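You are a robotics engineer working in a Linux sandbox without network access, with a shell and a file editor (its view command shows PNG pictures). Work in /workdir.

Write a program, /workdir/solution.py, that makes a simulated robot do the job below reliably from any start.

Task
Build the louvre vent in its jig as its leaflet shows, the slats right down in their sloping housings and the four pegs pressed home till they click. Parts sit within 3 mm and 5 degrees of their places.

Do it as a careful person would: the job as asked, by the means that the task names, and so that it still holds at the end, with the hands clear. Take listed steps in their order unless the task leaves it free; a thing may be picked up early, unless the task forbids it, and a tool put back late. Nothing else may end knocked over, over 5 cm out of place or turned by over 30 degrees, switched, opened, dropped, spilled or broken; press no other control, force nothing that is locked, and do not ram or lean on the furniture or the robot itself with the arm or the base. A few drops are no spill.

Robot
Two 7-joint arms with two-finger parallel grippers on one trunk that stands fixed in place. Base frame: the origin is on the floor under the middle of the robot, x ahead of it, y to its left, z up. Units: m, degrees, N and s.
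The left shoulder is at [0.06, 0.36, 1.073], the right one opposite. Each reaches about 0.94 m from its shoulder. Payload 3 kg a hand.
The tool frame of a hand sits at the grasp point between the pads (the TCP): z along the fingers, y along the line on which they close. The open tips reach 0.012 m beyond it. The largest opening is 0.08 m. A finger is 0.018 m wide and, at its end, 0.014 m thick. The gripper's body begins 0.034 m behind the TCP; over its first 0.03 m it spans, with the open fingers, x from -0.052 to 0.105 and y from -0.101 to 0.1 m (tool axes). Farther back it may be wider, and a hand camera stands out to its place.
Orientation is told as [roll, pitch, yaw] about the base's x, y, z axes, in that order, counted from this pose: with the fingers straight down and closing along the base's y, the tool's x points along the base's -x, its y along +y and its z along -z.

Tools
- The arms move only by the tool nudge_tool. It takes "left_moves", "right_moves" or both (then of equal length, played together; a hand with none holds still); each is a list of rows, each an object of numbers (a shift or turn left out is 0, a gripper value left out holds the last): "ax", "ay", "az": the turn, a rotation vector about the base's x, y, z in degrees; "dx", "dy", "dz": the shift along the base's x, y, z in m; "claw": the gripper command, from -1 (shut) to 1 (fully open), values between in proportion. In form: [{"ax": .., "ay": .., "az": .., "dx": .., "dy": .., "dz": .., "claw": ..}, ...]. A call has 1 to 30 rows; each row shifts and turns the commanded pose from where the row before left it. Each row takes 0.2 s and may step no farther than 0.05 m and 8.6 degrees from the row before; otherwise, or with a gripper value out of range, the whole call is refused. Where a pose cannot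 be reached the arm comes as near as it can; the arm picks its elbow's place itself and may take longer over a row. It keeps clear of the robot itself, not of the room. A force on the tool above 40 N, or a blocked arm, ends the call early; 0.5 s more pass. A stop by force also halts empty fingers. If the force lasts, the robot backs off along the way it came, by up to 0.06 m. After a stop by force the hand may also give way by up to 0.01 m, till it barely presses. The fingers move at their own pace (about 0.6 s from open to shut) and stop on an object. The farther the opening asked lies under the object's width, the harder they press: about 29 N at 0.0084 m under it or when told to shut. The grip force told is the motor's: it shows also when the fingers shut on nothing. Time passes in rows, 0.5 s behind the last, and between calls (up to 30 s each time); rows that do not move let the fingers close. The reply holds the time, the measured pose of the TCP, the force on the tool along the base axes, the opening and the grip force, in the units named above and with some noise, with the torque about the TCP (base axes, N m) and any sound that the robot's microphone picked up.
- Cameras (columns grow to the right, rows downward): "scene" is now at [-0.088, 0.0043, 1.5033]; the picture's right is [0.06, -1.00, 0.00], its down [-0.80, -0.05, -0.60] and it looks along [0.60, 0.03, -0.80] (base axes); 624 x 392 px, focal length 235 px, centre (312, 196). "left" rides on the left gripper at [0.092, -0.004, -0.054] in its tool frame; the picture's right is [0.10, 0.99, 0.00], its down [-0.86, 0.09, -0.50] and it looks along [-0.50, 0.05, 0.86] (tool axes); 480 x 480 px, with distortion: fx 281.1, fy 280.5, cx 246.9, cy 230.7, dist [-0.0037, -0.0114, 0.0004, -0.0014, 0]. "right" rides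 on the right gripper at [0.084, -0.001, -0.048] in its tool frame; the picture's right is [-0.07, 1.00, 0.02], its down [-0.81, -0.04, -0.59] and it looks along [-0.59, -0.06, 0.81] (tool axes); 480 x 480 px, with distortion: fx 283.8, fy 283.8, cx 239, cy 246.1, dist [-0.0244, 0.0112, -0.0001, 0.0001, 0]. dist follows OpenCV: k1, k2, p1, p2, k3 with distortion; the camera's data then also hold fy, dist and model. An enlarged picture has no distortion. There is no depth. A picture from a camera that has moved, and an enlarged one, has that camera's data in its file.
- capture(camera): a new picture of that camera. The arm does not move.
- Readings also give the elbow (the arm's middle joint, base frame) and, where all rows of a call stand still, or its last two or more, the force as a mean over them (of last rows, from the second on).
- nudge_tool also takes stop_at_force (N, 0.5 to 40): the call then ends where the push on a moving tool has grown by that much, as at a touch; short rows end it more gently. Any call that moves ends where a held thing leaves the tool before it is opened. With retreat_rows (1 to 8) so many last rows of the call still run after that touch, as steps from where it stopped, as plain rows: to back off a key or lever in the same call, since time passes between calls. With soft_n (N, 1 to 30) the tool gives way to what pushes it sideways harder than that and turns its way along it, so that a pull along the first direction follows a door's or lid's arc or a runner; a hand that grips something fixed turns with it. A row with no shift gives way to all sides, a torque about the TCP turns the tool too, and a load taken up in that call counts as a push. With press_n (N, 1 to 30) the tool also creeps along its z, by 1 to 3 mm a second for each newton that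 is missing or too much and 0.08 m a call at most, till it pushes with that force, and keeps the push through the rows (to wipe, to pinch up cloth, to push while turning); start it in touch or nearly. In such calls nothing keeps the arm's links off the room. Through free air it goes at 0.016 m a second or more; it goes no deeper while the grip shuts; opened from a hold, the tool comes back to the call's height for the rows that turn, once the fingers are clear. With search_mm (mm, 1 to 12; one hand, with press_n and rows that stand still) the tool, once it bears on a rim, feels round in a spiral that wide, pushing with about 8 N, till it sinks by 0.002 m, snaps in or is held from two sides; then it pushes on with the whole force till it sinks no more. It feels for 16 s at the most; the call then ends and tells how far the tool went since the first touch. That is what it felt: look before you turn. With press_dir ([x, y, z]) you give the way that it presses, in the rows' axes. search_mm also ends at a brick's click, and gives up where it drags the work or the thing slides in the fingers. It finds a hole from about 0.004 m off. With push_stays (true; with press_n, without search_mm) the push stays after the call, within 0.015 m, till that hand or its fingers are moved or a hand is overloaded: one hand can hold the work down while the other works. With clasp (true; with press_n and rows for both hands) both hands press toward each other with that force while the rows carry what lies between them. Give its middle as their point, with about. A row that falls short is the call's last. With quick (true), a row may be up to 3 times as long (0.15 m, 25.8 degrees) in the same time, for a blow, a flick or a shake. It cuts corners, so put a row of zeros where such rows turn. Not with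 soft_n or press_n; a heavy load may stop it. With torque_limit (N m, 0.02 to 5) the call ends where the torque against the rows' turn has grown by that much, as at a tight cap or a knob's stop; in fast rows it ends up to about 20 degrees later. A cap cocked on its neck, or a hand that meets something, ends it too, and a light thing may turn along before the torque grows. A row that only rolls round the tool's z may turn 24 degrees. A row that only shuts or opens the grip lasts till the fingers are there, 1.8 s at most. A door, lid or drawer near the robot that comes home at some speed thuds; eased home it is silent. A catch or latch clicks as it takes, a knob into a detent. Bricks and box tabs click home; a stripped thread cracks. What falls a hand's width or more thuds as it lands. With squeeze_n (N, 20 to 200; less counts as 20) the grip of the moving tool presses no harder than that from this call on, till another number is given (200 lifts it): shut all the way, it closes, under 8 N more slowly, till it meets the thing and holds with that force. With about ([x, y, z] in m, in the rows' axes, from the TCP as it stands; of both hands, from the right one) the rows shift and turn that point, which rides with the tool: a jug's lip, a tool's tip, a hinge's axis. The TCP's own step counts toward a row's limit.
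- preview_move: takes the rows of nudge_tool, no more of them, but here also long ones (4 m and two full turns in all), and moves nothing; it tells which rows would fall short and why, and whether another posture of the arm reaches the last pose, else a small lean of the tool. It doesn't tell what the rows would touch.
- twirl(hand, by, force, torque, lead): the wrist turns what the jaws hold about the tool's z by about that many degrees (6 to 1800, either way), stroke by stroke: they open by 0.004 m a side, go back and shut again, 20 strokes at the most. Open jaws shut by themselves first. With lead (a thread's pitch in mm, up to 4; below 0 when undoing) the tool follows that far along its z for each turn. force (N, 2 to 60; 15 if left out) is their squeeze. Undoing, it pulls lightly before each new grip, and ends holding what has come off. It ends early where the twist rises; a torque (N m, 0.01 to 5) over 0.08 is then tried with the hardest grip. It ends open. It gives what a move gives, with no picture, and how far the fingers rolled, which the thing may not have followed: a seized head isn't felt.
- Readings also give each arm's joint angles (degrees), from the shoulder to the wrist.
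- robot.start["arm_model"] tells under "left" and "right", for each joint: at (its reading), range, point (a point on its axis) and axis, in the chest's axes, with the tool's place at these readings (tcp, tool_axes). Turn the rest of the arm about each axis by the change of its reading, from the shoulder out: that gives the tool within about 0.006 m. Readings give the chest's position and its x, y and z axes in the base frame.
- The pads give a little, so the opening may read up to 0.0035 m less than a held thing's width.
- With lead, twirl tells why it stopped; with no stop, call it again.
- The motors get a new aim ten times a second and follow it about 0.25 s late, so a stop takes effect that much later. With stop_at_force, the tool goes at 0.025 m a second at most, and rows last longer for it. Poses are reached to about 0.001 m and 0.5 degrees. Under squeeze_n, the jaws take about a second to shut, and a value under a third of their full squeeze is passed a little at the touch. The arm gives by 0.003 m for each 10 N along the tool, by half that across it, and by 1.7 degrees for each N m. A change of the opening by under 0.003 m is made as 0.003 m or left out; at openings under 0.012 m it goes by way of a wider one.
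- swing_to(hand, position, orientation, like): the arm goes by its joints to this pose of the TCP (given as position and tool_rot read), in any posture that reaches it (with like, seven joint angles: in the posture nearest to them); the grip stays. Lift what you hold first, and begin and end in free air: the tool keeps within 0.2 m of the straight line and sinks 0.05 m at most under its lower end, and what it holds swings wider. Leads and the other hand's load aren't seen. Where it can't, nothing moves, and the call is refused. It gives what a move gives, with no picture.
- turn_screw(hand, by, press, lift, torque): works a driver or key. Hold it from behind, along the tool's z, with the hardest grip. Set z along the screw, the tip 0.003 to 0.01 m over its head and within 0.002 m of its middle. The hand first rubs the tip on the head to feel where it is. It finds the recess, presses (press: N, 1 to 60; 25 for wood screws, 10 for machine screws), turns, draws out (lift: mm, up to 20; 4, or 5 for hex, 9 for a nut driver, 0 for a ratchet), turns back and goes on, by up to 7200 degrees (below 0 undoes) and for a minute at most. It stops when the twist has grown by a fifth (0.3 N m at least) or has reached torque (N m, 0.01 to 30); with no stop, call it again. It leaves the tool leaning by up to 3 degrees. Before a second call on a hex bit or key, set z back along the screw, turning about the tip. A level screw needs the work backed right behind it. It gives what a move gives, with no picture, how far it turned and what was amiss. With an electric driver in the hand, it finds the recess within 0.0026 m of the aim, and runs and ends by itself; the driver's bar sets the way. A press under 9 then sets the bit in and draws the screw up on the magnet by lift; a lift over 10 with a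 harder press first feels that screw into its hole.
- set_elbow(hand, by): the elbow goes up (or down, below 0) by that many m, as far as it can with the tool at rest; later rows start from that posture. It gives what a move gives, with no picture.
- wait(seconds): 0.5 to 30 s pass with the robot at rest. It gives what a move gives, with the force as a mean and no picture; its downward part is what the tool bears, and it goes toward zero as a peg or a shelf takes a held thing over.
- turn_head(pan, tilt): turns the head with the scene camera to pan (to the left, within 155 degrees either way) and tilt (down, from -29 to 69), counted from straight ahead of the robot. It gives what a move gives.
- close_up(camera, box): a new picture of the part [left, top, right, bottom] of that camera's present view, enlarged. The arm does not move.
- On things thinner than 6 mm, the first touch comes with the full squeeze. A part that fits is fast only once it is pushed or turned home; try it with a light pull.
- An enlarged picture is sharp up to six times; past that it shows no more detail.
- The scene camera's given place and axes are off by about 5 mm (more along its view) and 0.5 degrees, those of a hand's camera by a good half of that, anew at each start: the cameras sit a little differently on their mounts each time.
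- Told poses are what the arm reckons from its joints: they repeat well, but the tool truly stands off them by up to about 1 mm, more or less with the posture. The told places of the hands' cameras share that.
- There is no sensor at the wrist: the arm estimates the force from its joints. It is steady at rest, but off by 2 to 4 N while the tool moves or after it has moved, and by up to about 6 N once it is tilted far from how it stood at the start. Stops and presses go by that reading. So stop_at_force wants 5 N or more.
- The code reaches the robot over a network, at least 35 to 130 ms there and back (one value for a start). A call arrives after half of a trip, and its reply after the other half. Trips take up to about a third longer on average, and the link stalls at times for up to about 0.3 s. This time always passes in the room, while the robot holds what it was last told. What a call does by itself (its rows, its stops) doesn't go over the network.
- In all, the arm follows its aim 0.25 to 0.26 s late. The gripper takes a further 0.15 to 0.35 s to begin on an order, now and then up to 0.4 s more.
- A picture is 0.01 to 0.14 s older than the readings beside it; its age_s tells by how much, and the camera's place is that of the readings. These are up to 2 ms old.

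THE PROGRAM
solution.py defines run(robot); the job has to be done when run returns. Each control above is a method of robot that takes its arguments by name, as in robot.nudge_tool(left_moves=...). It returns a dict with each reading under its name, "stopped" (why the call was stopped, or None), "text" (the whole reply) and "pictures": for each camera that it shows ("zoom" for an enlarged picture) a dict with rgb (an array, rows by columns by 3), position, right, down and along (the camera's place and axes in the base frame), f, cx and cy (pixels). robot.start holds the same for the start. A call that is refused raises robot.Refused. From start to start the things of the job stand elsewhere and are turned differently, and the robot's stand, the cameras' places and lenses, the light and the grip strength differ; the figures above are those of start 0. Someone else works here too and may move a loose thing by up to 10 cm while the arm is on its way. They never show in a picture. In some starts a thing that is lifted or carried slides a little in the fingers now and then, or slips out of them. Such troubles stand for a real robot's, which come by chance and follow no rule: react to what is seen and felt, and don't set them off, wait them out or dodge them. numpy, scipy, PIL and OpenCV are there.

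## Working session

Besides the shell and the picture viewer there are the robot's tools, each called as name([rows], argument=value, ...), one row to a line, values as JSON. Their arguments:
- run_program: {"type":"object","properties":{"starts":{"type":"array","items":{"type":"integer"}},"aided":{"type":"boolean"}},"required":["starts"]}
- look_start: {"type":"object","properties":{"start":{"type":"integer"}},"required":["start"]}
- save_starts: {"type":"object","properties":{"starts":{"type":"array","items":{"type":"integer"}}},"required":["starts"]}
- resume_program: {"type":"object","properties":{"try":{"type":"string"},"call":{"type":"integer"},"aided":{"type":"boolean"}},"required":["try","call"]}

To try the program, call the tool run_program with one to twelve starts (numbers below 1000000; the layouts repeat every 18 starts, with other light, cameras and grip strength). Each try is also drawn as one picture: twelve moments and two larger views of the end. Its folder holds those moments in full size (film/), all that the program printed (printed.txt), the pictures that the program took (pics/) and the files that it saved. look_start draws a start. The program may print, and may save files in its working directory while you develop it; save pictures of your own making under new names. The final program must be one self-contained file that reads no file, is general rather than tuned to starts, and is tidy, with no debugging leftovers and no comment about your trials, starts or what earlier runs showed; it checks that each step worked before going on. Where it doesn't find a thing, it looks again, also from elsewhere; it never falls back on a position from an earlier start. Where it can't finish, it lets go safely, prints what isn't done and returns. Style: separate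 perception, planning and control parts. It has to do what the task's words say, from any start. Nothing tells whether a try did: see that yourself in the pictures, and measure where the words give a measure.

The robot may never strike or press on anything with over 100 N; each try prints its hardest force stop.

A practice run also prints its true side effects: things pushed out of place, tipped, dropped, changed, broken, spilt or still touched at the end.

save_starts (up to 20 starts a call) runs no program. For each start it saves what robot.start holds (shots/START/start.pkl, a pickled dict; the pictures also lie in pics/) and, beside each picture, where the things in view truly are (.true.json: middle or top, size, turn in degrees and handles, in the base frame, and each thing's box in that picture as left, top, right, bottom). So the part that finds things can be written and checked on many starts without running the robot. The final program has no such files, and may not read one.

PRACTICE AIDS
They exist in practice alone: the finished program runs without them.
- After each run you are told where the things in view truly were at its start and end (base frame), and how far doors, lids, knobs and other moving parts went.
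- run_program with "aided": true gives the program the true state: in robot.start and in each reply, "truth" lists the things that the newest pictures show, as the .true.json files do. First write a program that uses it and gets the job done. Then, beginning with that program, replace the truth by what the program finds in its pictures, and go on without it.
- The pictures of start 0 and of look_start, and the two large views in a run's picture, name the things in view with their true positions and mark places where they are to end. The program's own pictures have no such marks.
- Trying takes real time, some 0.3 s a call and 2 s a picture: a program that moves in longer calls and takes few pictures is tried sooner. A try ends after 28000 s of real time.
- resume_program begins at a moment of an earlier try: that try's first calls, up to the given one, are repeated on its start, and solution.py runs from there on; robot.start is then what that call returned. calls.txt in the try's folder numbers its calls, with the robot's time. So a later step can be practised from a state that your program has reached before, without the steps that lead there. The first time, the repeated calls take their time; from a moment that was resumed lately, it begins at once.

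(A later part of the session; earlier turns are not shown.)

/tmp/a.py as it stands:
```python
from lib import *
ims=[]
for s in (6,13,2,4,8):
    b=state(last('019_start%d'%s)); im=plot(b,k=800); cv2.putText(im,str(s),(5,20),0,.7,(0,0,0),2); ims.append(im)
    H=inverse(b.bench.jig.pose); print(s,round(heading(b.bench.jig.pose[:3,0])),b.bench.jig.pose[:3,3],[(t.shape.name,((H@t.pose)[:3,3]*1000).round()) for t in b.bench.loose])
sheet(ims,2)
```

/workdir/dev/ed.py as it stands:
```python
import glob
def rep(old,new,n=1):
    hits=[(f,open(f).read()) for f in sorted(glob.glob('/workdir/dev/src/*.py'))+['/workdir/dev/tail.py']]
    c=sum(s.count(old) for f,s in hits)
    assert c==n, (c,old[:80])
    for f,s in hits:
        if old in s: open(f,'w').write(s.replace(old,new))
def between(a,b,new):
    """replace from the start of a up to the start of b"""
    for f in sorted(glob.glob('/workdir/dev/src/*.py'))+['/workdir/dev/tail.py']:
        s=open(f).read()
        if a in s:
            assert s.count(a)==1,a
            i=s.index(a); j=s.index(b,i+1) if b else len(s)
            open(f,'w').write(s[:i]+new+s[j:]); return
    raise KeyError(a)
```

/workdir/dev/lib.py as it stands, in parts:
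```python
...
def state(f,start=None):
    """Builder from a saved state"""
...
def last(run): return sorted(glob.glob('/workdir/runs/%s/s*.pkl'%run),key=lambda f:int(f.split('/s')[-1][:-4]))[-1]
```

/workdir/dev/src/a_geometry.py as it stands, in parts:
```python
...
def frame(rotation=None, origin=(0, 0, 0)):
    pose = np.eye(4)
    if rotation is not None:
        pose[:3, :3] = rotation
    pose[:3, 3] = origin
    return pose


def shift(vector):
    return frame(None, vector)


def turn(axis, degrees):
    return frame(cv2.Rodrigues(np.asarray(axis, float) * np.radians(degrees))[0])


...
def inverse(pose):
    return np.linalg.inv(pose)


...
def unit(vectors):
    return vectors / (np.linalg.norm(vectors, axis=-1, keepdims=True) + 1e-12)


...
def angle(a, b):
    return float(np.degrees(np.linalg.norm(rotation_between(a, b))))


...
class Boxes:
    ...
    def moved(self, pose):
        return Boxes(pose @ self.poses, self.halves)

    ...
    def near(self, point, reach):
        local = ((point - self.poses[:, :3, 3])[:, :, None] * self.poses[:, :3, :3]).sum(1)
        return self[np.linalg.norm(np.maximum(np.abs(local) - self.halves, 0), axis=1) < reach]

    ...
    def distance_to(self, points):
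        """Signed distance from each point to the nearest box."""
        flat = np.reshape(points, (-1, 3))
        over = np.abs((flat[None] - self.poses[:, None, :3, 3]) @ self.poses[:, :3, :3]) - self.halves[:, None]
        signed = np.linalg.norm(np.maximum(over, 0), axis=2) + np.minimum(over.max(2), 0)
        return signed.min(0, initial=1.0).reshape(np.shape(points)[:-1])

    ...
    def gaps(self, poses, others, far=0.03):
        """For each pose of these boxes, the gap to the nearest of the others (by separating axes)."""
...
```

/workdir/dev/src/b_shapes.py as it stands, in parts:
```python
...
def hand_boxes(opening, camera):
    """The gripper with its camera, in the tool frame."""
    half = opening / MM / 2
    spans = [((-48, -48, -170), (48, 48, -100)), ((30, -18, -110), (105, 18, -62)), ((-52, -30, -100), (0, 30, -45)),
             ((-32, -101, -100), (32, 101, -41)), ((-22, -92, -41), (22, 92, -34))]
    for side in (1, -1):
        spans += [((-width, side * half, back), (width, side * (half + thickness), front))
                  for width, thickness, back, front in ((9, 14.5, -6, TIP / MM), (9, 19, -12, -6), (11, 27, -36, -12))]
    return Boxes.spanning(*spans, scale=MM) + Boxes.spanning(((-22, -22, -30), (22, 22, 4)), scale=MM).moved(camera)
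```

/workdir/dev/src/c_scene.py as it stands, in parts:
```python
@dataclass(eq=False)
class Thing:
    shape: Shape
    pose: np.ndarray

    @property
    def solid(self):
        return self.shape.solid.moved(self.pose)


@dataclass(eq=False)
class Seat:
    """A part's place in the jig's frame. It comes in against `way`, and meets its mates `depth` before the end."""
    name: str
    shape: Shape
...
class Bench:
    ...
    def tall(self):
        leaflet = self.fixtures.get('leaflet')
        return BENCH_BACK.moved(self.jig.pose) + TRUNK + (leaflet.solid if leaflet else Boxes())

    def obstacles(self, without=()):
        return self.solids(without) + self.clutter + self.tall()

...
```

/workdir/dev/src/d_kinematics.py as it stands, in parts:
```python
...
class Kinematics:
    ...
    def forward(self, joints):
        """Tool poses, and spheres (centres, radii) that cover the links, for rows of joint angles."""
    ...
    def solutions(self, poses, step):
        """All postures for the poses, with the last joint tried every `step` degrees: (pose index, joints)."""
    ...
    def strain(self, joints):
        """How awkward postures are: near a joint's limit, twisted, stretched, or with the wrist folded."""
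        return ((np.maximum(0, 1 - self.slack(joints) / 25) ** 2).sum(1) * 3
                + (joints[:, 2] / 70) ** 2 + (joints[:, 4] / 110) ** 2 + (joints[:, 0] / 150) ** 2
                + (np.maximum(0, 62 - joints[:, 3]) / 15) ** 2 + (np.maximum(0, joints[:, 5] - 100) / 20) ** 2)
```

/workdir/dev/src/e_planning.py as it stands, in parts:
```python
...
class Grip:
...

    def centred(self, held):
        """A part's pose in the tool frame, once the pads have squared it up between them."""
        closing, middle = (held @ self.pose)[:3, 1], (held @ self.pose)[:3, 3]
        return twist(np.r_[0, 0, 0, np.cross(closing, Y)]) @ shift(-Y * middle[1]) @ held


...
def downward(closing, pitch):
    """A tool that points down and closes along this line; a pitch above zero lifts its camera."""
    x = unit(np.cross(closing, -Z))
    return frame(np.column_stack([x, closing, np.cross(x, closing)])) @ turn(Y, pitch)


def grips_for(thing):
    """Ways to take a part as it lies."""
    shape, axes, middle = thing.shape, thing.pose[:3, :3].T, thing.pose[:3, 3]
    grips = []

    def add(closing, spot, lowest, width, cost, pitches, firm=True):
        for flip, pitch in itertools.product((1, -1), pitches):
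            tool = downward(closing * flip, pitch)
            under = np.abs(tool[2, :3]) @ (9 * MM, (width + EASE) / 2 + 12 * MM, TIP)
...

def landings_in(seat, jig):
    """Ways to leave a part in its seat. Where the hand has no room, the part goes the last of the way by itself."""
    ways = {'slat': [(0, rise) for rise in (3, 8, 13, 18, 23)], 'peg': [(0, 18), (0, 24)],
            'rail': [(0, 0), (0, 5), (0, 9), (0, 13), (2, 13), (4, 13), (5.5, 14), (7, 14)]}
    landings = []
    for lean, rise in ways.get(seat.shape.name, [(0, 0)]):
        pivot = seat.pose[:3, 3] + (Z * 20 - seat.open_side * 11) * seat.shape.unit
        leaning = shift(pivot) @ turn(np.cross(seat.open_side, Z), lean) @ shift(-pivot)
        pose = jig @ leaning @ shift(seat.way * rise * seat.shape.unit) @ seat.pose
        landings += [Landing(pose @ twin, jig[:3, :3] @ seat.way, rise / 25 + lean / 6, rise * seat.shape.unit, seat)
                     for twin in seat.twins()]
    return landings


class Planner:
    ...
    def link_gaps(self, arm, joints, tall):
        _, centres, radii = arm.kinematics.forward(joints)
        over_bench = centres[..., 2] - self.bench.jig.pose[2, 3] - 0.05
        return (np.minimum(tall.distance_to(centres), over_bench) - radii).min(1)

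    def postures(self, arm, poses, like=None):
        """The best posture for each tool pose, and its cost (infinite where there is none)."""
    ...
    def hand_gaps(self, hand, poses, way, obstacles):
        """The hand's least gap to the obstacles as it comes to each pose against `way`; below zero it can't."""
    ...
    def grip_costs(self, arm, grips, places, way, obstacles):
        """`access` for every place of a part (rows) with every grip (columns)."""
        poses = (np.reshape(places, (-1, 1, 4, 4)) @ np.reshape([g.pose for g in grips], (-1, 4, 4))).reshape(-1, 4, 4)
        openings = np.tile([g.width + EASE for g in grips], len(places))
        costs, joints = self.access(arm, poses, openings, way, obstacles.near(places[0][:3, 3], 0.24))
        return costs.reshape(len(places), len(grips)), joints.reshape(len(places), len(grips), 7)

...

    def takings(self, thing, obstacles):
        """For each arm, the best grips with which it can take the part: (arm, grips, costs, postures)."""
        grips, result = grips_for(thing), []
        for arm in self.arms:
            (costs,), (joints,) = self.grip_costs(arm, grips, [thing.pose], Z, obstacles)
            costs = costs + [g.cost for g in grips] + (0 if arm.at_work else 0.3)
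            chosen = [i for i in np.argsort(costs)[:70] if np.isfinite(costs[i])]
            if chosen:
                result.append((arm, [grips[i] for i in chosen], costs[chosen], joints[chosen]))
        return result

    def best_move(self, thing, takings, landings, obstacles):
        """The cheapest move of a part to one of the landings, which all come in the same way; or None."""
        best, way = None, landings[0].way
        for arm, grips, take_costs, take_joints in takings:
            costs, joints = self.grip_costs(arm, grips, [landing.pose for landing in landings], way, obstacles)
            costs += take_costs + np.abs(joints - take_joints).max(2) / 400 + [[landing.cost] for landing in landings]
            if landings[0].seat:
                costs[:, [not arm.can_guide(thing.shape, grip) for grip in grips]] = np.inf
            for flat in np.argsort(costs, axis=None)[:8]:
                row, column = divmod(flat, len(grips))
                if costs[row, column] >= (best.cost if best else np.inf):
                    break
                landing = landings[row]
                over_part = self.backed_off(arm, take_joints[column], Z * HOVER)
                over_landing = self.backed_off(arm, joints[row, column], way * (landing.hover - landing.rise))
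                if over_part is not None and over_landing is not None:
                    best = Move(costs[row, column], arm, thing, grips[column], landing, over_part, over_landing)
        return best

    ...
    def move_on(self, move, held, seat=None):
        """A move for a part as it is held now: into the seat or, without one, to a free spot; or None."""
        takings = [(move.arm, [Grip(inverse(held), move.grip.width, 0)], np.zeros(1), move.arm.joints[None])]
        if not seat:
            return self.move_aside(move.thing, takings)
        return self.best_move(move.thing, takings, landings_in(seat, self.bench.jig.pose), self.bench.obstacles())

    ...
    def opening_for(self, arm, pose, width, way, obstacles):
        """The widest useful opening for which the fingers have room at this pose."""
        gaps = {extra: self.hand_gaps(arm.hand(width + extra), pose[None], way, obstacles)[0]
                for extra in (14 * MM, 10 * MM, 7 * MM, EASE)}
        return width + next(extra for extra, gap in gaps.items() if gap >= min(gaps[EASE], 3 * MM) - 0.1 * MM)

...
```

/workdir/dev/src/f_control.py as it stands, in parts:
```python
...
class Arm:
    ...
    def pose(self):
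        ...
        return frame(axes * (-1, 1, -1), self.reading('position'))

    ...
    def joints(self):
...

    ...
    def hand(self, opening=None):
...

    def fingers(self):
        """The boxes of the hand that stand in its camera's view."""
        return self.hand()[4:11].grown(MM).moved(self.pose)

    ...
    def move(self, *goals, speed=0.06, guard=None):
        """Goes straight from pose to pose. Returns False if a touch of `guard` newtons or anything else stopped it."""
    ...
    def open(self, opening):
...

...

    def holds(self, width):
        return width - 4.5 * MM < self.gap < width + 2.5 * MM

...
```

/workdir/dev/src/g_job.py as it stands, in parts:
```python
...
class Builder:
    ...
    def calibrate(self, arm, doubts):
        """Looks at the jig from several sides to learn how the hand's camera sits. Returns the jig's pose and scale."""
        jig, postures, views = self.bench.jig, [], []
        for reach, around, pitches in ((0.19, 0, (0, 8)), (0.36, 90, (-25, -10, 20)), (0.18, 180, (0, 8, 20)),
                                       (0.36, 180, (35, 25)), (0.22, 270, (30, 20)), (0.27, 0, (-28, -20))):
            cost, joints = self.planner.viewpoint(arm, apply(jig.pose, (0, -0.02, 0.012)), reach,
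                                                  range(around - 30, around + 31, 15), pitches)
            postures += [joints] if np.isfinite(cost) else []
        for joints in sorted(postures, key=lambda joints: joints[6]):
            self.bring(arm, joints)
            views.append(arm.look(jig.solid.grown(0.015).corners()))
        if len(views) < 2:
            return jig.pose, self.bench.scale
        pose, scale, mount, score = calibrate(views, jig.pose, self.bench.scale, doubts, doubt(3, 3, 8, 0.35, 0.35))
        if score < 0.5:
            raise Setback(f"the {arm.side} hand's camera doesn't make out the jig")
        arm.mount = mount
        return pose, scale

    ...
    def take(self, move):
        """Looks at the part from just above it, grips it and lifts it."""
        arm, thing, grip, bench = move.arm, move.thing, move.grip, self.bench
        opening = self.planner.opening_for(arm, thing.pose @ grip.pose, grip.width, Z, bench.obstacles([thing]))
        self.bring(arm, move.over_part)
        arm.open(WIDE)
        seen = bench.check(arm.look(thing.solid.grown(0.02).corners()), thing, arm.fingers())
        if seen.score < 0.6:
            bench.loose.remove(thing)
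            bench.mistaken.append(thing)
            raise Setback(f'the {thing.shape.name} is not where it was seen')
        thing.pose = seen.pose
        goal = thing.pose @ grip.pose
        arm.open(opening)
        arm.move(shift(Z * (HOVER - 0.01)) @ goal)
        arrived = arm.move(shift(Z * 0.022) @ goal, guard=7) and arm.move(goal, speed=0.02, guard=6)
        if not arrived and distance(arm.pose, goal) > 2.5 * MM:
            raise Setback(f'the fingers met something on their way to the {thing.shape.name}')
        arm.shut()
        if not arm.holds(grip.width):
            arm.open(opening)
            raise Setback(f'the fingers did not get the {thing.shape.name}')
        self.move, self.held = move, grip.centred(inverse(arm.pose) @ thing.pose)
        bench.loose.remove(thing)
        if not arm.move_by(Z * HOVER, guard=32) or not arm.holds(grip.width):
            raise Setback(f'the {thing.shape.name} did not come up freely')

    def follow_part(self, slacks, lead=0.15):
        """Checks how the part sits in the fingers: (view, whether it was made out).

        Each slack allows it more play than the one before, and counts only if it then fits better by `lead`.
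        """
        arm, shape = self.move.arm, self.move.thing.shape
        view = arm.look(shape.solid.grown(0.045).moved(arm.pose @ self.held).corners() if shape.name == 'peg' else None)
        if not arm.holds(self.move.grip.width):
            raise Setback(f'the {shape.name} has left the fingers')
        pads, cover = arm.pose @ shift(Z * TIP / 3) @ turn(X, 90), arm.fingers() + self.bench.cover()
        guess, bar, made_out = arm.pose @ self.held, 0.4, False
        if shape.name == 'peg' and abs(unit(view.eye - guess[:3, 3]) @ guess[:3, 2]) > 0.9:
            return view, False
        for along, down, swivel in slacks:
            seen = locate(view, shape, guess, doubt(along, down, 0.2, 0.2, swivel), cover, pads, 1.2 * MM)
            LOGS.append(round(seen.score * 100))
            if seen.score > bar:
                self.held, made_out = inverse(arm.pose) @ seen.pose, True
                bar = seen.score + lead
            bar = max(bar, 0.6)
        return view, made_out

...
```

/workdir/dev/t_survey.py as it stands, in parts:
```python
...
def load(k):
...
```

View /workdir/pics/a.png

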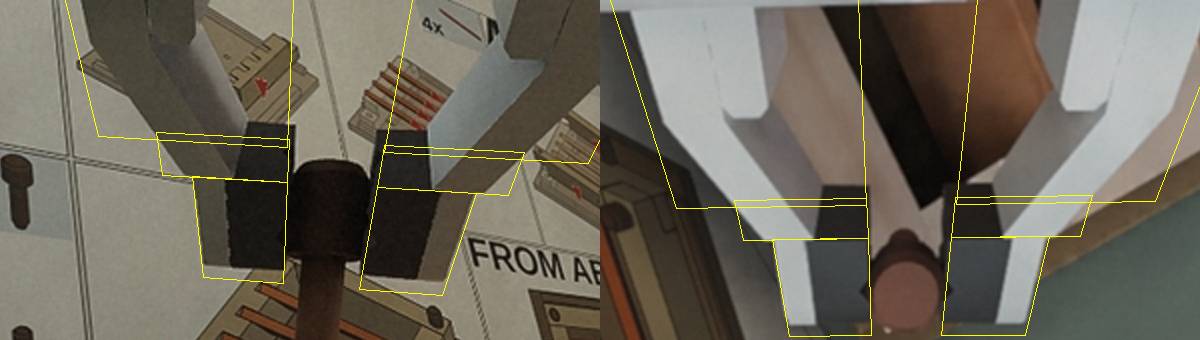

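```bash
cd /workdir/dev; echo $PYTHONPATH; cat > R <<'E'
#!/bin/bash
# R : runs python from stdin with the dev library loaded
cd /workdir/dev; (echo "from lib import *"; cat) > /tmp/r$$.py; PYTHONPATH=$PYTHONPATH:/workdir/dev python3 /tmp/r$$.py
E
chmod +x R; ./R < /tmp/a.py
```

```text
6 -4 [0.581 0.102 0.715] [('peg', array([165., -70.,   6.])), ('peg', array([ 285., -139.,    6.]))]
13 -7 [0.617 0.162 0.715] [('peg', array([ 199., -140.,    7.]))]
2 8 [0.563 0.214 0.718] [('peg', array([ 169., -136.,    6.]))]
4 -2 [0.567 0.119 0.718] [('peg', array([ 253., -137.,    5.])), ('peg', array([-152.,  112.,    5.])), ('peg', array([ 364., -144.,    6.]))]
8 -48 [ 0.658 -0.103  0.721] [('slat', array([215.,  91.,  22.])), ('rail', array([-120., -138.,   20.])), ('peg', array([ 303., -200.,    5.])), ('peg', array([361., -46.,   6.])), ('peg', array([ 173., -217.,    5.])), ('peg', array([ 300., -134.,    5.])), ('rail', array([-190.,  -31.,   20.]))]
```

View /workdir/pics/a.png

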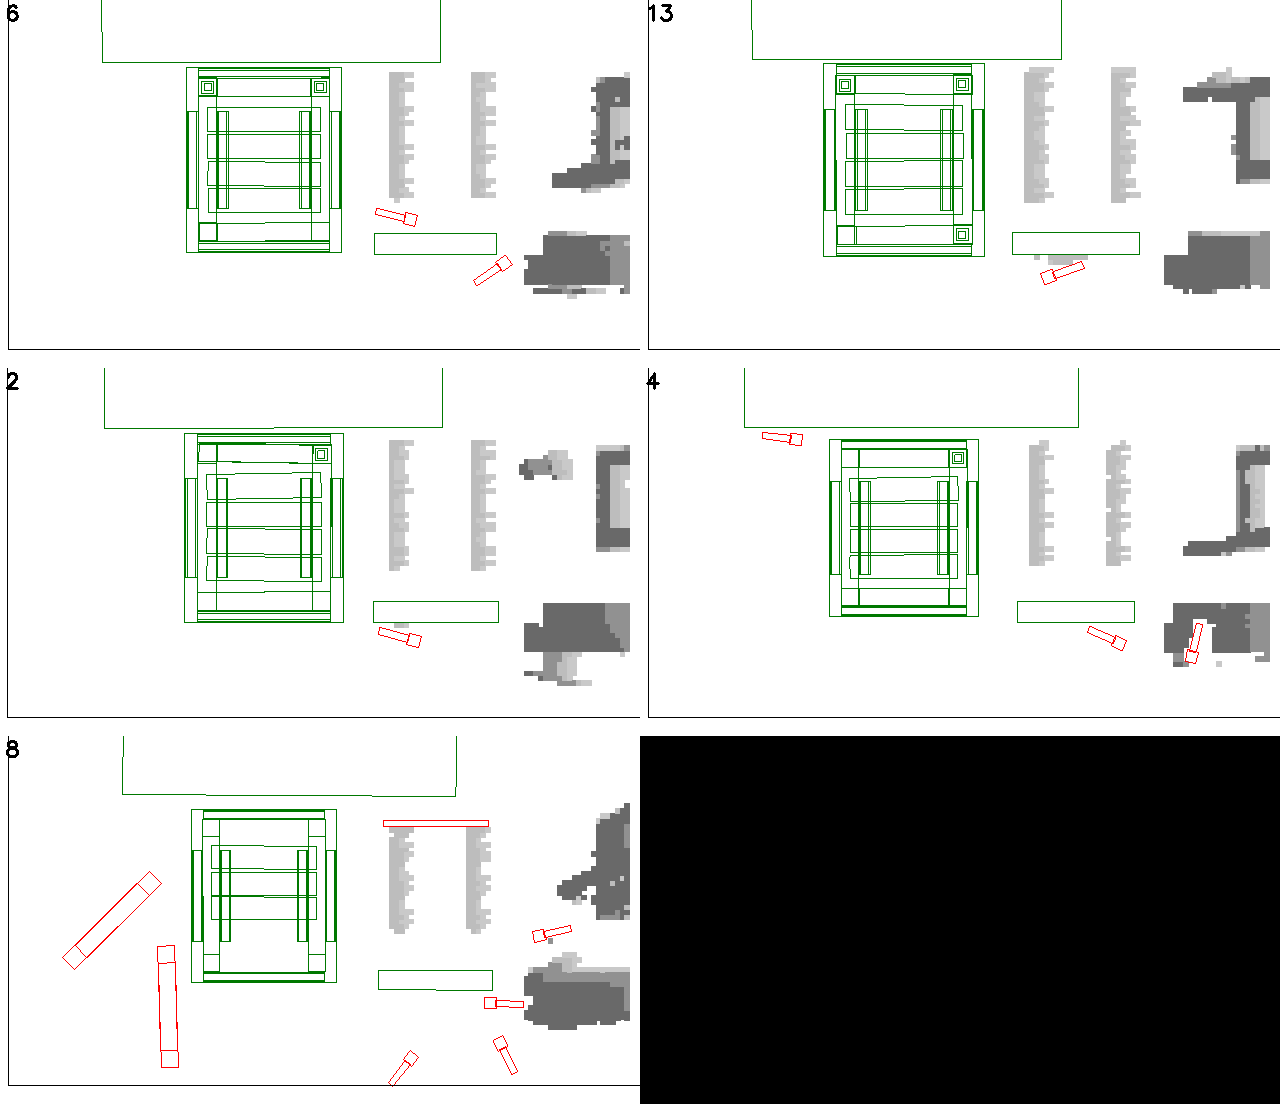

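```bash
cd /workdir/dev; cat t_survey.py | head -40; ls ../shots/3 ../shots/3/pics; python3 - <<'E'
import json
t=json.load(open('/workdir/shots/3/pics/000_scene.true.json'))
t=t if isinstance(t,list) else t.get('things',t)
for u in t: print(json.dumps(u)[:260])
E
```

```text
from lib import *
J={0:(.573,.097,4),1:(.578,.165,8),2:(.555,.211,7),4:(.555,.116,-2),5:(.565,.131,8),6:(.58,.098,-3),7:(.583,.103,-2),11:(.576,.108,-3),12:(.591,.258,5),13:(.623,.158,-6),16:(.57,.216,10)}
def load(k):
    d=glob.glob(f'../runs/01[234]_start{k}')[0];fs=sorted(glob.glob(d+'/pics/*zoom.png'));T=json.load(open(d+'/truth.json'))
    v=View.joined([pic(f) for f in fs[1:]],np.eye(4));z=T[0]['foot_top_z'][0]
    j=shift((J[k][0],J[k][1],z))@turn(Z,J[k][2])
    b=max((locate(v,jig_shape(s),j,doubt(6,6,.1,.1,2)) for s in np.arange(.92,1.09,.02)),key=lambda s:s.score)
    j,s,m,sc=calibrate([v],b.pose,T[0]['size'][1]/.2,np.r_[doubt(9,9,.1,.01,3),.002],doubt(5,5,8,.5,.5))
    return v,j,s,T,sc
if __name__=='__main__':
  for k in J:
    t=time.time();v,j,s,T,sc=load(k);print(k,round(s,3),round(sc,2),v.size,round(v.grain,2),round(time.time()-t,1))
    def spots(st): return apply(j,np.stack(np.meshgrid(np.arange(-.35,.38,st),np.arange(-.28,.22,st),[0]),-1).reshape(-1,3))
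    green=np.nanpercentile(v.sample(v.greenness,spots(.01)),80)-.09
    for sh,n,st in((stile_shape('left stile',s,1),10,.005),(stile_shape('right stile',s,-1),10,.005),(rail_shape(s),12,.005),(block_shape(s),10,.005),(slat_shape(s),20,.004),(peg_shape(s),30,.003)):
        t=time.time();S=search(v,sh,sh.rests[0],spots(st),st,green,n,doubt(3,3,1,.3,3));S.sort(key=lambda s:-s.score)
        o=[];seen=[]
        for x in S:
            if any(distance(x.pose,y)<.004 and angle(x.pose,y)<10 for y in seen): continue
            seen.append(x.pose)
            ok=any(sh.name in u['name'] and np.linalg.norm(x.pose[:3,3]-u['centre'])<.022 and (sh.period==180 or sh.name=='peg' or abs((heading(x.pose[:3,0])-u['yaw']+180)%360-180)<5) for u in T)
            o.append('%d%s'%(x.score*100,'*' if ok else ''))
        print('  ',sh.name[:5],'%.1fs'%(time.time()-t),' '.join(o[:4 if n==10 else 7]),end=' |')
    print()
../shots/3:
pics
start.pkl

../shots/3/pics:
000_left.json
000_left.png
000_left.true.json
000_right.json
000_right.png
000_right.true.json
000_scene.json
000_scene.png
000_scene.true.json
{"name": "left stile", "centre": [0.485, 0.095, 0.733], "size": [0.022, 0.201, 0.04], "yaw": -71.0, "tilt": 0, "foot_top_z": [0.713, 0.753], "box": [363, 198, 371, 245]}
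{"name": "lapped rail", "centre": [0.45, 0.202, 0.733], "size": [0.161, 0.022, 0.04], "yaw": -102.0, "tilt": 0, "foot_top_z": [0.713, 0.753], "box": [318, 200, 357, 228]}
{"name": "right stile", "centre": [0.311, 0.325, 0.733], "size": [0.022, 0.201, 0.04], "yaw": 10.0, "tilt": 0, "foot_top_z": [0.713, 0.753], "box": [264, 220, 318, 243]}
{"name": "lapped rail", "centre": [0.65, 0.154, 0.734], "size": [0.161, 0.022, 0.04], "yaw": -122.0, "tilt": 1, "foot_top_z": [0.713, 0.755], "box": [353, 169, 382, 198]}
{"name": "cedar slat", "centre": [0.812, 0.319, 0.737], "size": [0.139, 0.008, 0.037], "yaw": 11.0, "tilt": 0, "foot_top_z": [0.718, 0.755], "box": [340, 139, 348, 163]}
{"name": "cedar slat", "centre": [0.803, 0.377, 0.737], "size": [0.139, 0.008, 0.037], "yaw": 13.0, "tilt": 0, "foot_top_z": [0.718, 0.755], "box": [328, 137, 336, 161]}
{"name": "cedar slat", "centre": [0.795, 0.403, 0.737], "size": [0.139, 0.008, 0.037], "yaw": 11.0, "tilt": 0, "foot_top_z": [0.718, 0.755], "box": [322, 136, 330, 160]}
{"name": "cedar slat", "centre": [0.79, 0.428, 0.737], "size": [0.139, 0.008, 0.037], "yaw": 12.0, "tilt": 0, "foot_top_z": [0.718, 0.755], "box": [317, 135, 325, 159]}
{"name": "oak peg", "centre": [0.776, 0.194, 0.719], "size": [0.014, 0.014, 0.05], "yaw": -71.0, "tilt": 85, "foot_top_z": [0.708, 0.729]}
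{"name": "oak peg", "centre": [0.723, 0.285, 0.719], "size": [0.014, 0.014, 0.05], "yaw": 5.0, "tilt": 85, "foot_top_z": [0.708, 0.729]}
{"name": "oak peg", "centre": [0.881, 0.186, 0.719], "size": [0.014, 0.014, 0.05], "yaw": -99.0, "tilt": 85, "foot_top_z": [0.708, 0.729]}
{"name": "oak peg", "centre": [0.887, 0.307, 0.719], "size": [0.014, 0.014, 0.05], "yaw": 153.0, "tilt": 85, "foot_top_z": [0.708, 0.729]}
{"name": "louvre vent leaflet", "centre": [0.551, 0.525, 0.836], "size": [0.391, 0.179, 0.247], "yaw": 11.0, "tilt": 0, "foot_top_z": [0.713, 0.96], "box": [236, 119, 310, 214]}
```

```bash
cd /workdir; ls runs; ls runs/019_start8/v*.jpg | head -30 | xargs -n1 basename | tr '\n' ' '; dev/L 8 take_in; dev/L 4 take_in; dev/L 2 take_in
```

```text
002_start1
003_start0
004_start0
006_start0
007_start0
008_start0
009_start0
010_start0
010_start1
010_start2
010_start3
010_start4
010_start5
010_start6
010_start7
010_start8
011_start10
011_start11
011_start12
011_start13
011_start14
011_start15
011_start16
011_start17
011_start9
012_start1
013_start0
013_start10
013_start11
013_start12
013_start2
013_start3
013_start4
013_start5
013_start6
013_start7
013_start8
013_start9
014_start13
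014_start14
014_start15
014_start16
014_start17
015_start6
016_start6
017_start11
017_start13
017_start6
018_start11
018_start13
018_start6
019_start13
019_start2
019_start4
019_start6
019_start8
v002.jpg v003.jpg v008.jpg v011.jpg v014.jpg v017.jpg v020.jpg v023.jpg v027.jpg v030.jpg v033.jpg v036.jpg v039.jpg v042.jpg v049.jpg v052.jpg v061.jpg v065.jpg v069.jpg v076.jpg v084.jpg v087.jpg v097.jpg v101.jpg v105.jpg v112.jpg v120.jpg v123.jpg v133.jpg v140.jpg /workdir/runs/019_start8
#49 take_in 20s missing {}
#211 take_in 2s missing {}
#238 take_in 0s missing {}
#317 take_in 0s missing {}
#366 take_in 0s missing {}
#372 take_in 0s missing {}
#378 take_in 0s missing {}
#384 take_in 0s missing {}
#390 take_in 0s missing {}
#396 take_in 0s missing {}
/workdir/runs/019_start4
#49 take_in 7s missing {'peg': 1}
#398 take_in 2s missing {}
#483 take_in 4s missing {}
#496 take_in 4s missing {}
#509 take_in 4s missing {}
#522 take_in 4s missing {'peg': 1}
#526 take_in 1s missing {'peg': 1}
#529 take_in 1s missing {'peg': 1}
#533 take_in 2s missing {'peg': 1}
#537 take_in 2s missing {'peg': 1}
#541 take_in 1s missing {'peg': 1}
#545 take_in 2s missing {'peg': 1}
#552 take_in 4s missing {}
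#567 take_in 4s missing {'peg': 1}
#570 take_in 1s missing {'peg': 1}
#573 take_in 1s missing {'peg': 1}
#577 take_in 2s missing {'peg': 1}
#581 take_in 3s missing {}
#589 take_in 4s missing {'peg': 1}
#593 take_in 1s missing {'peg': 1}
#596 take_in 1s missing {'peg': 1}
#600 take_in 2s missing {'peg': 1}
#604 take_in 3s missing {'peg': 1}
#608 take_in 1s missing {'peg': 1}
#612 take_in 1s missing {'peg': 1}
#619 take_in 3s missing {}
#632 take_in 4s missing {}
#638 take_in 0s missing {}
#644 take_in 0s missing {}
#650 take_in 0s missing {}
/workdir/runs/019_start2
#47 take_in 19s missing {}
#359 take_in 0s missing {}
#466 take_in 5s missing {}
#476 take_in 5s missing {}
#485 take_in 5s missing {'peg': 1}
#488 take_in 2s missing {'peg': 1}
#491 take_in 3s missing {'peg': 1}
#494 take_in 1s missing {'peg': 1}
#497 take_in 3s missing {'peg': 1}
#500 take_in 1s missing {'peg': 1}
#503 take_in 2s missing {'peg': 1}
#604 take_in 5s missing {'peg': 1}
#608 take_in 2s missing {'peg': 1}
#611 take_in 3s missing {'peg': 1}
#614 take_in 1s missing {'peg': 1}
#617 take_in 3s missing {'peg': 1}
#620 take_in 1s missing {'peg': 1}
#623 take_in 1s missing {'peg': 1}
#668 take_in 4s missing {'peg': 2}
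#671 take_in 1s missing {'peg': 2}
#674 take_in 3s missing {'peg': 2}
#677 take_in 1s missing {'peg': 2}
#680 take_in 3s missing {'peg': 2}
#683 take_in 1s missing {'peg': 2}
#686 take_in 1s missing {'peg': 2}
#691 take_in 4s missing {'peg': 2}
#694 take_in 1s missing {'peg': 2}
#697 take_in 3s missing {'peg': 2}
#700 take_in 1s missing {'peg': 2}
#703 take_in 3s missing {'peg': 2}
#706 take_in 1s missing {'peg': 2}
#709 take_in 1s missing {'peg': 2}
#714 take_in 4s missing {'peg': 2}
#717 take_in 1s missing {'peg': 2}
#720 take_in 3s missing {'peg': 2}
#723 take_in 1s missing {'peg': 2}
#726 take_in 3s missing {'peg': 2}
#729 take_in 1s missing {'peg': 2}
#732 take_in 1s missing {'peg': 2}
#737 take_in 4s missing {'peg': 1}
#740 take_in 1s missing {'peg': 2}
#743 take_in 3s missing {'peg': 2}
#746 take_in 1s missing {'peg': 2}
#749 take_in 2s missing {'peg': 2}
#752 take_in 1s missing {'peg': 2}
#755 take_in 1s missing {'peg': 2}
#760 take_in 4s missing {'peg': 1}
#763 take_in 1s missing {'peg': 2}
#766 take_in 3s missing {'peg': 2}
#769 take_in 1s missing {'peg': 2}
#772 take_in 3s missing {'peg': 2}
#775 take_in 1s missing {'peg': 2}
#778 take_in 1s missing {'peg': 2}
#783 take_in 4s missing {'peg': 1}
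#786 take_in 1s missing {'peg': 2}
#789 take_in 3s missing {'peg': 2}
#792 take_in 1s missing {'peg': 2}
#795 take_in 3s missing {'peg': 2}
#798 take_in 1s missing {'peg': 2}
#801 take_in 1s missing {'peg': 2}
#806 take_in 4s missing {'peg': 1}
#809 take_in 1s missing {'peg': 2}
#812 take_in 3s missing {'peg': 2}
#815 take_in 1s missing {'peg': 2}
#818 take_in 3s missing {'peg': 2}
#821 take_in 1s missing {'peg': 2}
#824 take_in 1s missing {'peg': 2}
#829 take_in 5s missing {'peg': 2}
#832 take_in 1s missing {'peg': 2}
#835 take_in 3s missing {'peg': 2}
#838 take_in 1s missing {'peg': 2}
#841 take_in 3s missing {'peg': 2}
#844 take_in 1s missing {'peg': 2}
#847 take_in 1s missing {'peg': 2}
```

```bash
cd /workdir; dev/R <<'E'
a=cv2.imread('../runs/019_start8/v049.jpg');print(a.shape)
ims=[a]+[cv2.imread('../runs/019_start4/v%d.jpg'%n) for n in (526,529)]
h=480;a=cv2.resize(a,None,fx=960/a.shape[1],fy=960/a.shape[1],interpolation=cv2.INTER_AREA)
cv2.imwrite('../pics/a.png',np.vstack([a,np.hstack(ims[1:])]))
E
```

```text
(1151, 1239, 3)
```

View /workdir/pics/a.png

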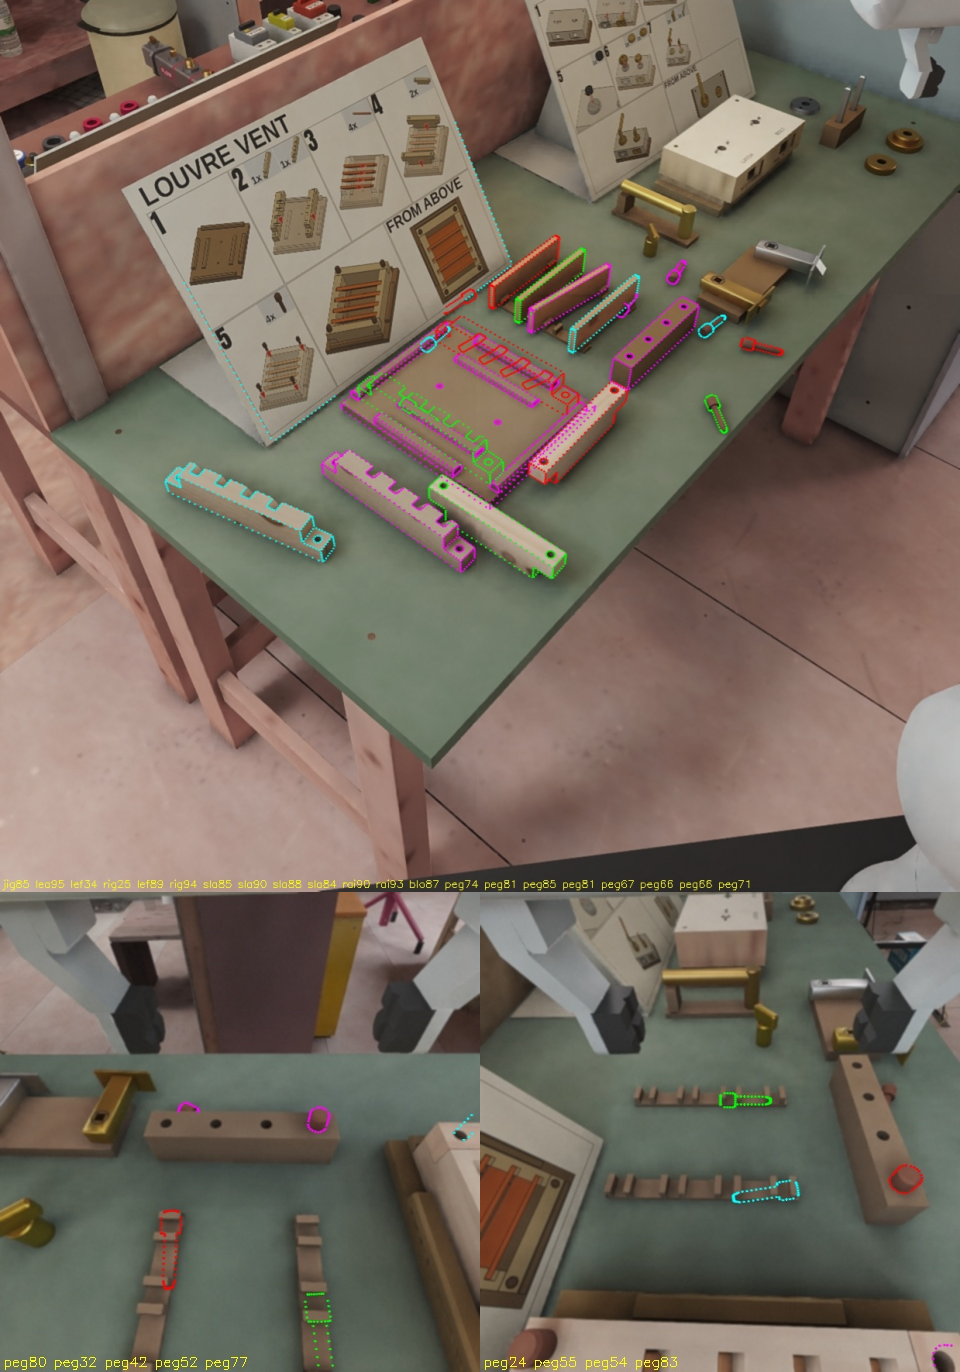

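```bash
cd /workdir; dev/R <<'E'
b=state(last('019_start8'));B=b.bench;P=b.planner
t=[t for t in B.loose if t.shape.name=='slat'][0];print(t.pose[:3,3])
G=grips_for(t);ob=B.obstacles([t]).near(t.pose[:3,3],.24)
for arm in b.arms:
    poses=np.array([t.pose@g.pose for g in G]);gaps=P.hand_gaps(arm.hand(G[0].width+EASE),poses,Z,ob)
    print(arm.side,(gaps>0).sum(),len(G),np.sort(gaps)[-5:])
    for i in np.flatnonzero(gaps>0):
        idx,j=arm.kinematics.solutions(poses[[i]],2)
        lg=P.link_gaps(arm,j,P.tall(arm)) if len(j) else [0]
        k=np.argmax(lg)
        _,c,r=arm.kinematics.forward(j[k]);w=(P.tall(arm).distance_to(c)-r)[0]
        print(G[i].pose[:3,3]*1000,G[i].pose[0,:3],round(gaps[i]*1000,1),len(j),round(lg[k]*1000),w.argmin(),arm.kinematics.strain(j[[k]]).round(1))
E
```

```text
[ 0.869 -0.201  0.743]
left 42 408 [0.007 0.007 0.007 0.007 0.007]Traceback (most recent call last):
  File "/tmp/r4673.py", line 12, in <module>
    _,c,r=arm.kinematics.forward(j[k]);w=(P.tall(arm).distance_to(c)-r)[0]
                                 ~^^^
IndexError: index 0 is out of bounds for axis 0 with size 0
```

```bash
cd /workdir; dev/R <<'E'
b=state(last('019_start8'));B=b.bench;P=b.planner
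t=[t for t in B.loose if t.shape.name=='slat'][0]
G=grips_for(t);ob=B.obstacles([t]).near(t.pose[:3,3],.24)
for arm in b.arms:
    poses=np.array([t.pose@g.pose for g in G]);gaps=P.hand_gaps(arm.hand(G[0].width+EASE),poses,Z,ob)
    print(arm.side,(gaps>0).sum())
    for i in np.flatnonzero(gaps>0)[::2]:
        idx,j=arm.kinematics.solutions(poses[[i]],2)
        if not len(j): continue
        lg=P.link_gaps(arm,j,P.tall(arm))
        k=np.argmax(lg)
        _,c,r=arm.kinematics.forward(j[k]);w=(P.tall(arm).distance_to(c)-r)[0]
        print((G[i].pose[:3,3]*1000).round(),G[i].pose[0,:3].round(2),round(gaps[i]*1000,1),len(j),round(lg[k]*1000),w.argmin(),arm.kinematics.strain(j[[k]]).round(1))
E
```

```text
left 42
right 22
```

```bash
cd /workdir; dev/R <<'E'
b=state(last('019_start8'));B=b.bench;P=b.planner
t=[t for t in B.loose if t.shape.name=='slat'][0];H=inverse(B.jig.pose);print(H@t.pose,H@B.fixtures['leaflet'].pose,B.fixtures['leaflet'].shape.half)
ob=B.obstacles([t]).near(t.pose[:3,3],.24);arm=b.arms[1]
al=t.pose[:3,0]*np.sign(t.pose[:3,0]@B.jig.pose[:3,0]);ac=np.cross(Z,al)
for flip in (1,-1):
 for off in (-44,0,44,60,69):
  o=[]
  for pitch in (-45,-36,-24,-12,0,12,24,36,45):
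    r='  --  '
    for roll in (0,3,6,9,12,15,18):
        tool=turn(al,roll)@downward(ac*flip,pitch);under=np.abs(tool[2,:3])@(.009,.004,TIP)
        tool[:3,3]=t.pose[:3,3]+al*off*MM+Z*(t.shape.half[2]-.009+under)
        g=P.hand_gaps(arm.hand(.014),tool[None],Z,ob)[0]
        if g>0.001:
            c,j=P.postures(arm,tool[None]); r='%2d/%3.0f'%(roll,c[0]);break
    o.append(r)
  print(flip,'%3d'%off,' '.join(o))
E
```

```text
[[-1.     0.002  0.002  0.215]
 [-0.002 -1.    -0.013  0.091]
 [ 0.002 -0.013  1.     0.022]
 [ 0.     0.     0.     1.   ]] [[ 1.     0.004  0.002  0.032]
 [-0.004  1.     0.002  0.129]
 [-0.002 -0.002  1.     0.   ]
 [ 0.     0.     0.     1.   ]] [0.206 0.01  0.16 ]
1 -44   --     --     --   12/  0 12/  0 12/  1 18/inf   --     --  
1   0   --     --   18/  0 12/  0 12/  2 12/inf 12/inf 15/inf 12/inf
1  44   --     --   18/  0 12/  4 12/inf  9/inf  0/inf 18/inf   --  
1  60   --     --   18/  1 12/inf  0/inf  0/inf  0/inf   --     --  
1  69   --     --   18/  1  9/inf  0/inf  0/inf 15/inf   --     --  
-1 -44   --     --   18/inf 12/  1 12/  0 12/  0 18/  0   --     --  
-1   0   --   15/inf 12/inf 12/inf 12/  2 12/  0 18/  0   --     --  
-1  44   --     --     --    9/inf 12/inf 12/  4 18/  0   --     --  
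-1  60   --     --     --   15/inf  6/inf 12/inf 18/  1   --     --  
-1  69   --     --     --     --    9/inf  9/inf 18/  1   --     --  
```

```bash
cd /workdir/dev; python3 - <<'E'
from ed import *
between('@dataclass(eq=False)\nclass Grip:','    def centred(self','''@dataclass(eq=False)
class Grip:
    """The tool's pose in a part's frame. Only a firm grip will do for bringing the part into its seat."""
    pose: np.ndarray
    width: float
    cost: float = 0.0
    firm: bool = True
    askew: 'Grip' = None        # how the fingers come down, if the part isn't square to them till they shut

    @property
    def approach(self):
        return self.askew or self

''')
between('def grips_for(thing):','def landings_in(','''def grips_at(thing, closing, spot, lowest, width, pitches, cost, firm, skew=None, span=None):
    """Grips over a spot with the fingertips at height `lowest`. Turned by `skew`, the fingers straddle `span`."""
    grips = []
    for flip, pitch in itertools.product((1, -1), pitches):
        square = downward(closing * flip, pitch)
        tool = square if skew is None else skew @ square
        under = np.abs(tool[2, :3]) @ (9 * MM, width / 2, TIP - 3 * MM)
        pads = inverse(thing.pose) @ shift(spot * (1, 1, 0) + Z * (lowest + under))
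        held, first = (pads @ turned @ shift(-3 * MM * Z) for turned in (square, tool))
        lean = (pitch / (90 if thing.shape.name == 'peg' and firm else 35)) ** 2
        grips.append(Grip(held, width, cost + lean, firm, None if skew is None else Grip(first, span)))
    return grips


def peg_grips(peg, cramped):
    """A peg is taken by its head; where it lies cramped, also askew, by its shank or between its ends."""
    u, axes, middle = peg.shape.unit, peg.pose[:3, :3].T, peg.pose[:3, 3]
    head = middle + axes[2] * 17.5 * u
    if abs(axes[2, 2]) > 0.7:
        top, width = (head, 14 * u) if axes[2, 2] > 0 else (2 * middle - head, 8 * u)
        for degrees in range(0, 180, 15):
            yield from grips_at(peg, turn(Z, degrees)[:3, 1] @ axes, top, top[2] - 5 * u, width, (-20, 0, 20, 40), 0, True)
        return
    across, lowest = unit(np.cross(axes[2], Z)), head[2] - 7.6 * u + 1.3 * MM
    for over in (0, 4):
        yield from grips_at(peg, across, head + axes[2] * over * MM, lowest, 14 * u, (-15, 0, 15, 30, 42), over / 4, True)
    if not cramped:
        return
    for place, yaw in itertools.product((23, 17.5, -1, -11, -20), (0, -18, 18, -35, 35)):
        cosine, sine = np.abs(turn(Z, yaw)[:2, 0])
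        width, span = (14 * u, 14 * u * (cosine + sine)) if place > 11 else (8 * u, (8 * u + 18 * MM * sine) / cosine)
        yield from grips_at(peg, across, middle + axes[2] * place * u, lowest, width, (-24, -12, 0, 12, 24, 36),
                            1 + abs(place - 8) / 25 + (yaw / 25) ** 2, False, turn(Z, yaw), span)
    for at_tip, at_head in itertools.product((-5, 0, 5), (-10, -5, 0, 5, 10)):
        closing = unit(np.cross(Z, across) * 50 + across * (at_head - at_tip))
        yield from grips_at(peg, closing, middle + across * (at_tip + at_head) / 2 * MM, lowest - MM, 50 * u,
                            (-24, -12, 0, 12, 24), 2 + (at_tip / 5) ** 2 + (at_head / 10) ** 2, False)


def bar_grips(bar, cramped):
    """A stile, rail or slat is taken by its sides; where it stands cramped, also with the hand leaning over."""
    shape, axes, middle = bar.shape, bar.pose[:3, :3].T, bar.pose[:3, 3]
    along, half = axes[shape.half.argmax()], shape.half.max()
    thick = np.abs(axes[:, 2]) @ shape.half - abs(along[2]) * half
    places = [(k * 11 * shape.unit, abs(k) <= 4) for k in range(-5, 6)]
    if 'stile' not in shape.name:
        places += [(end * (half + over * MM), False) for end in (1, -1) for over in (-6, 0, 4)]
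    ways = [(depth, 0, 0.4 * rank) for rank, depth in enumerate({'slat': (15, 11), 'rail': (18, 10)}.get(shape.name, [20]))]
    ways += [(10, roll, 1.5 + abs(roll) / 6) for roll in (-13, -7, 7, 13) if cramped]
    for axis in np.flatnonzero((np.abs(axes[:, 2]) < 0.7) & (shape.half < 0.03)):
        for (offset, firm), (depth, roll, cost) in itertools.product(places, ways):
            spot, width = middle + along * offset, 2 * shape.half[axis]
            yield from grips_at(bar, axes[axis], spot, spot[2] + max(thick - depth * MM, 1.3 * MM - thick), width,
                                (-24, -12, 0, 12, 24, 36), cost + (offset / 0.05) ** 2, firm,
                                turn(along, roll), width + abs(roll) / 5 * MM)


def grips_for(thing, cramped=False):
    """Ways to take a part as it lies."""
    return list((peg_grips if thing.shape.name == 'peg' else bar_grips)(thing, cramped))


''')
between('    def takings(self','    def best_move(','''    def takings(self, thing, obstacles):
        """For each arm, the best grips with which it can take the part: (arm, grips, costs, postures)."""
        for cramped in (False, True):
            grips, result = grips_for(thing, cramped), []
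            for arm in self.arms:
                (costs,), (joints,) = self.grip_costs(arm, [g.approach for g in grips], [thing.pose], Z, obstacles)
                costs = costs + [g.cost for g in grips] + (0 if arm.at_work else 0.3)
                chosen = [i for i in np.argsort(costs)[:70] if np.isfinite(costs[i])]
                if chosen:
                    result.append((arm, [grips[i] for i in chosen], costs[chosen], joints[chosen]))
            if any(costs[0] < 3 for _, _, costs, _ in result):
                break
        return result

''')
rep("Grip(inverse(held), move.grip.width, 0)","Grip(inverse(held), move.grip.width)")
rep("""    def holds(self, width):
        return width - 4.5 * MM < self.gap < width + 2.5 * MM""","""    def holds(self, grip):
        return grip.width - 4.5 * MM < self.gap < grip.approach.width + 2.5 * MM""")
rep("arm.holds(grip.width)","arm.holds(grip)",2)
rep("arm.holds(self.move.grip.width)","arm.holds(self.move.grip)")
rep("""        opening = self.planner.opening_for(arm, thing.pose @ grip.pose, grip.width, Z, bench.obstacles([thing]))
        self.bring""","""        self.bring""")
rep("""        goal = thing.pose @ grip.pose
""","""        goal = thing.pose @ grip.approach.pose
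        opening = self.planner.opening_for(arm, goal, grip.approach.width, Z, bench.obstacles([thing]))
""")
rep("(9, 19, -12, -6), (11, 27, -36, -12))]","(9, 19, -12, -6), (10, 23.5, -24, -12),\n                                                        (11, 27, -36, -24))]")
rep("return self.hand()[4:11]","return self.hand()[4:-1]")
E
./R <<'E'
for s in (6,13,2,4,8):
    b=state(last('019_start%d'%s));B=b.bench;P=b.planner;H=inverse(B.jig.pose)
    c=B.clutter.moved(H);B.clutter=B.clutter[(c.poses[:,0,3]>.3)|(c.poses[:,1,3]>-.08)]
    for t in B.loose:
        if t.shape.name=='rail':continue
        t0=time.time();T=P.takings(t,B.obstacles([t]));o=[]
        for arm,G,C,J in T:
            g=G[0];gap=P.hand_gaps(arm.hand(g.approach.width+EASE),(t.pose@g.approach.pose)[None],Z,B.obstacles([t]))[0]
            o.append('%s n%d c%.1f w%d at%s skew%d gap%.1f'%(arm.side[0],len(G),C[0],g.width*1000,(g.pose[:3,3]*1000).round(),angle(g.pose,g.approach.pose),gap*1000-1))
        print(s,t.shape.name,((H@t.pose)[:2,3]*1000).round(),'%.1fs'%(time.time()-t0),o)
E
```

```text
6 peg [165. -70.] 0.2s []
6 peg [ 285. -139.] 0.3s ['r n7 c5.6 w8 at[-12.   0. -21.] skew18 gap1.2']
13 peg [ 199. -140.] 0.2s ['l n4 c10.4 w14 at[-8.  0. 20.] skew34 gap0.7', 'r n8 c6.2 w14 at[-7.  0. 20.] skew34 gap0.7']
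2 peg [ 169. -136.] 0.1s []
4 peg [ 253. -137.] 0.1s []
4 peg [-152.  112.] 0.1s []
4 peg [ 364. -144.] 0.3s []
8 slat [215.  91.] 0.5s ['r n64 c4.3 w7 at[21. -0. 20.] skew12 gap6.0']
8 peg [ 303. -200.] 0.3s ['r n70 c2.4 w47 at[-8.  1.  1.] skew0 gap6.0']
8 peg [361. -46.] 0.4s []
8 peg [ 173. -217.] 0.0s ['r n16 c0.3 w13 at[-6. -0. 17.] skew0 gap6.0']
8 peg [ 300. -134.] 0.3s ['r n3 c4.7 w7 at[-10.   0.   1.] skew0 gap0.1']
```

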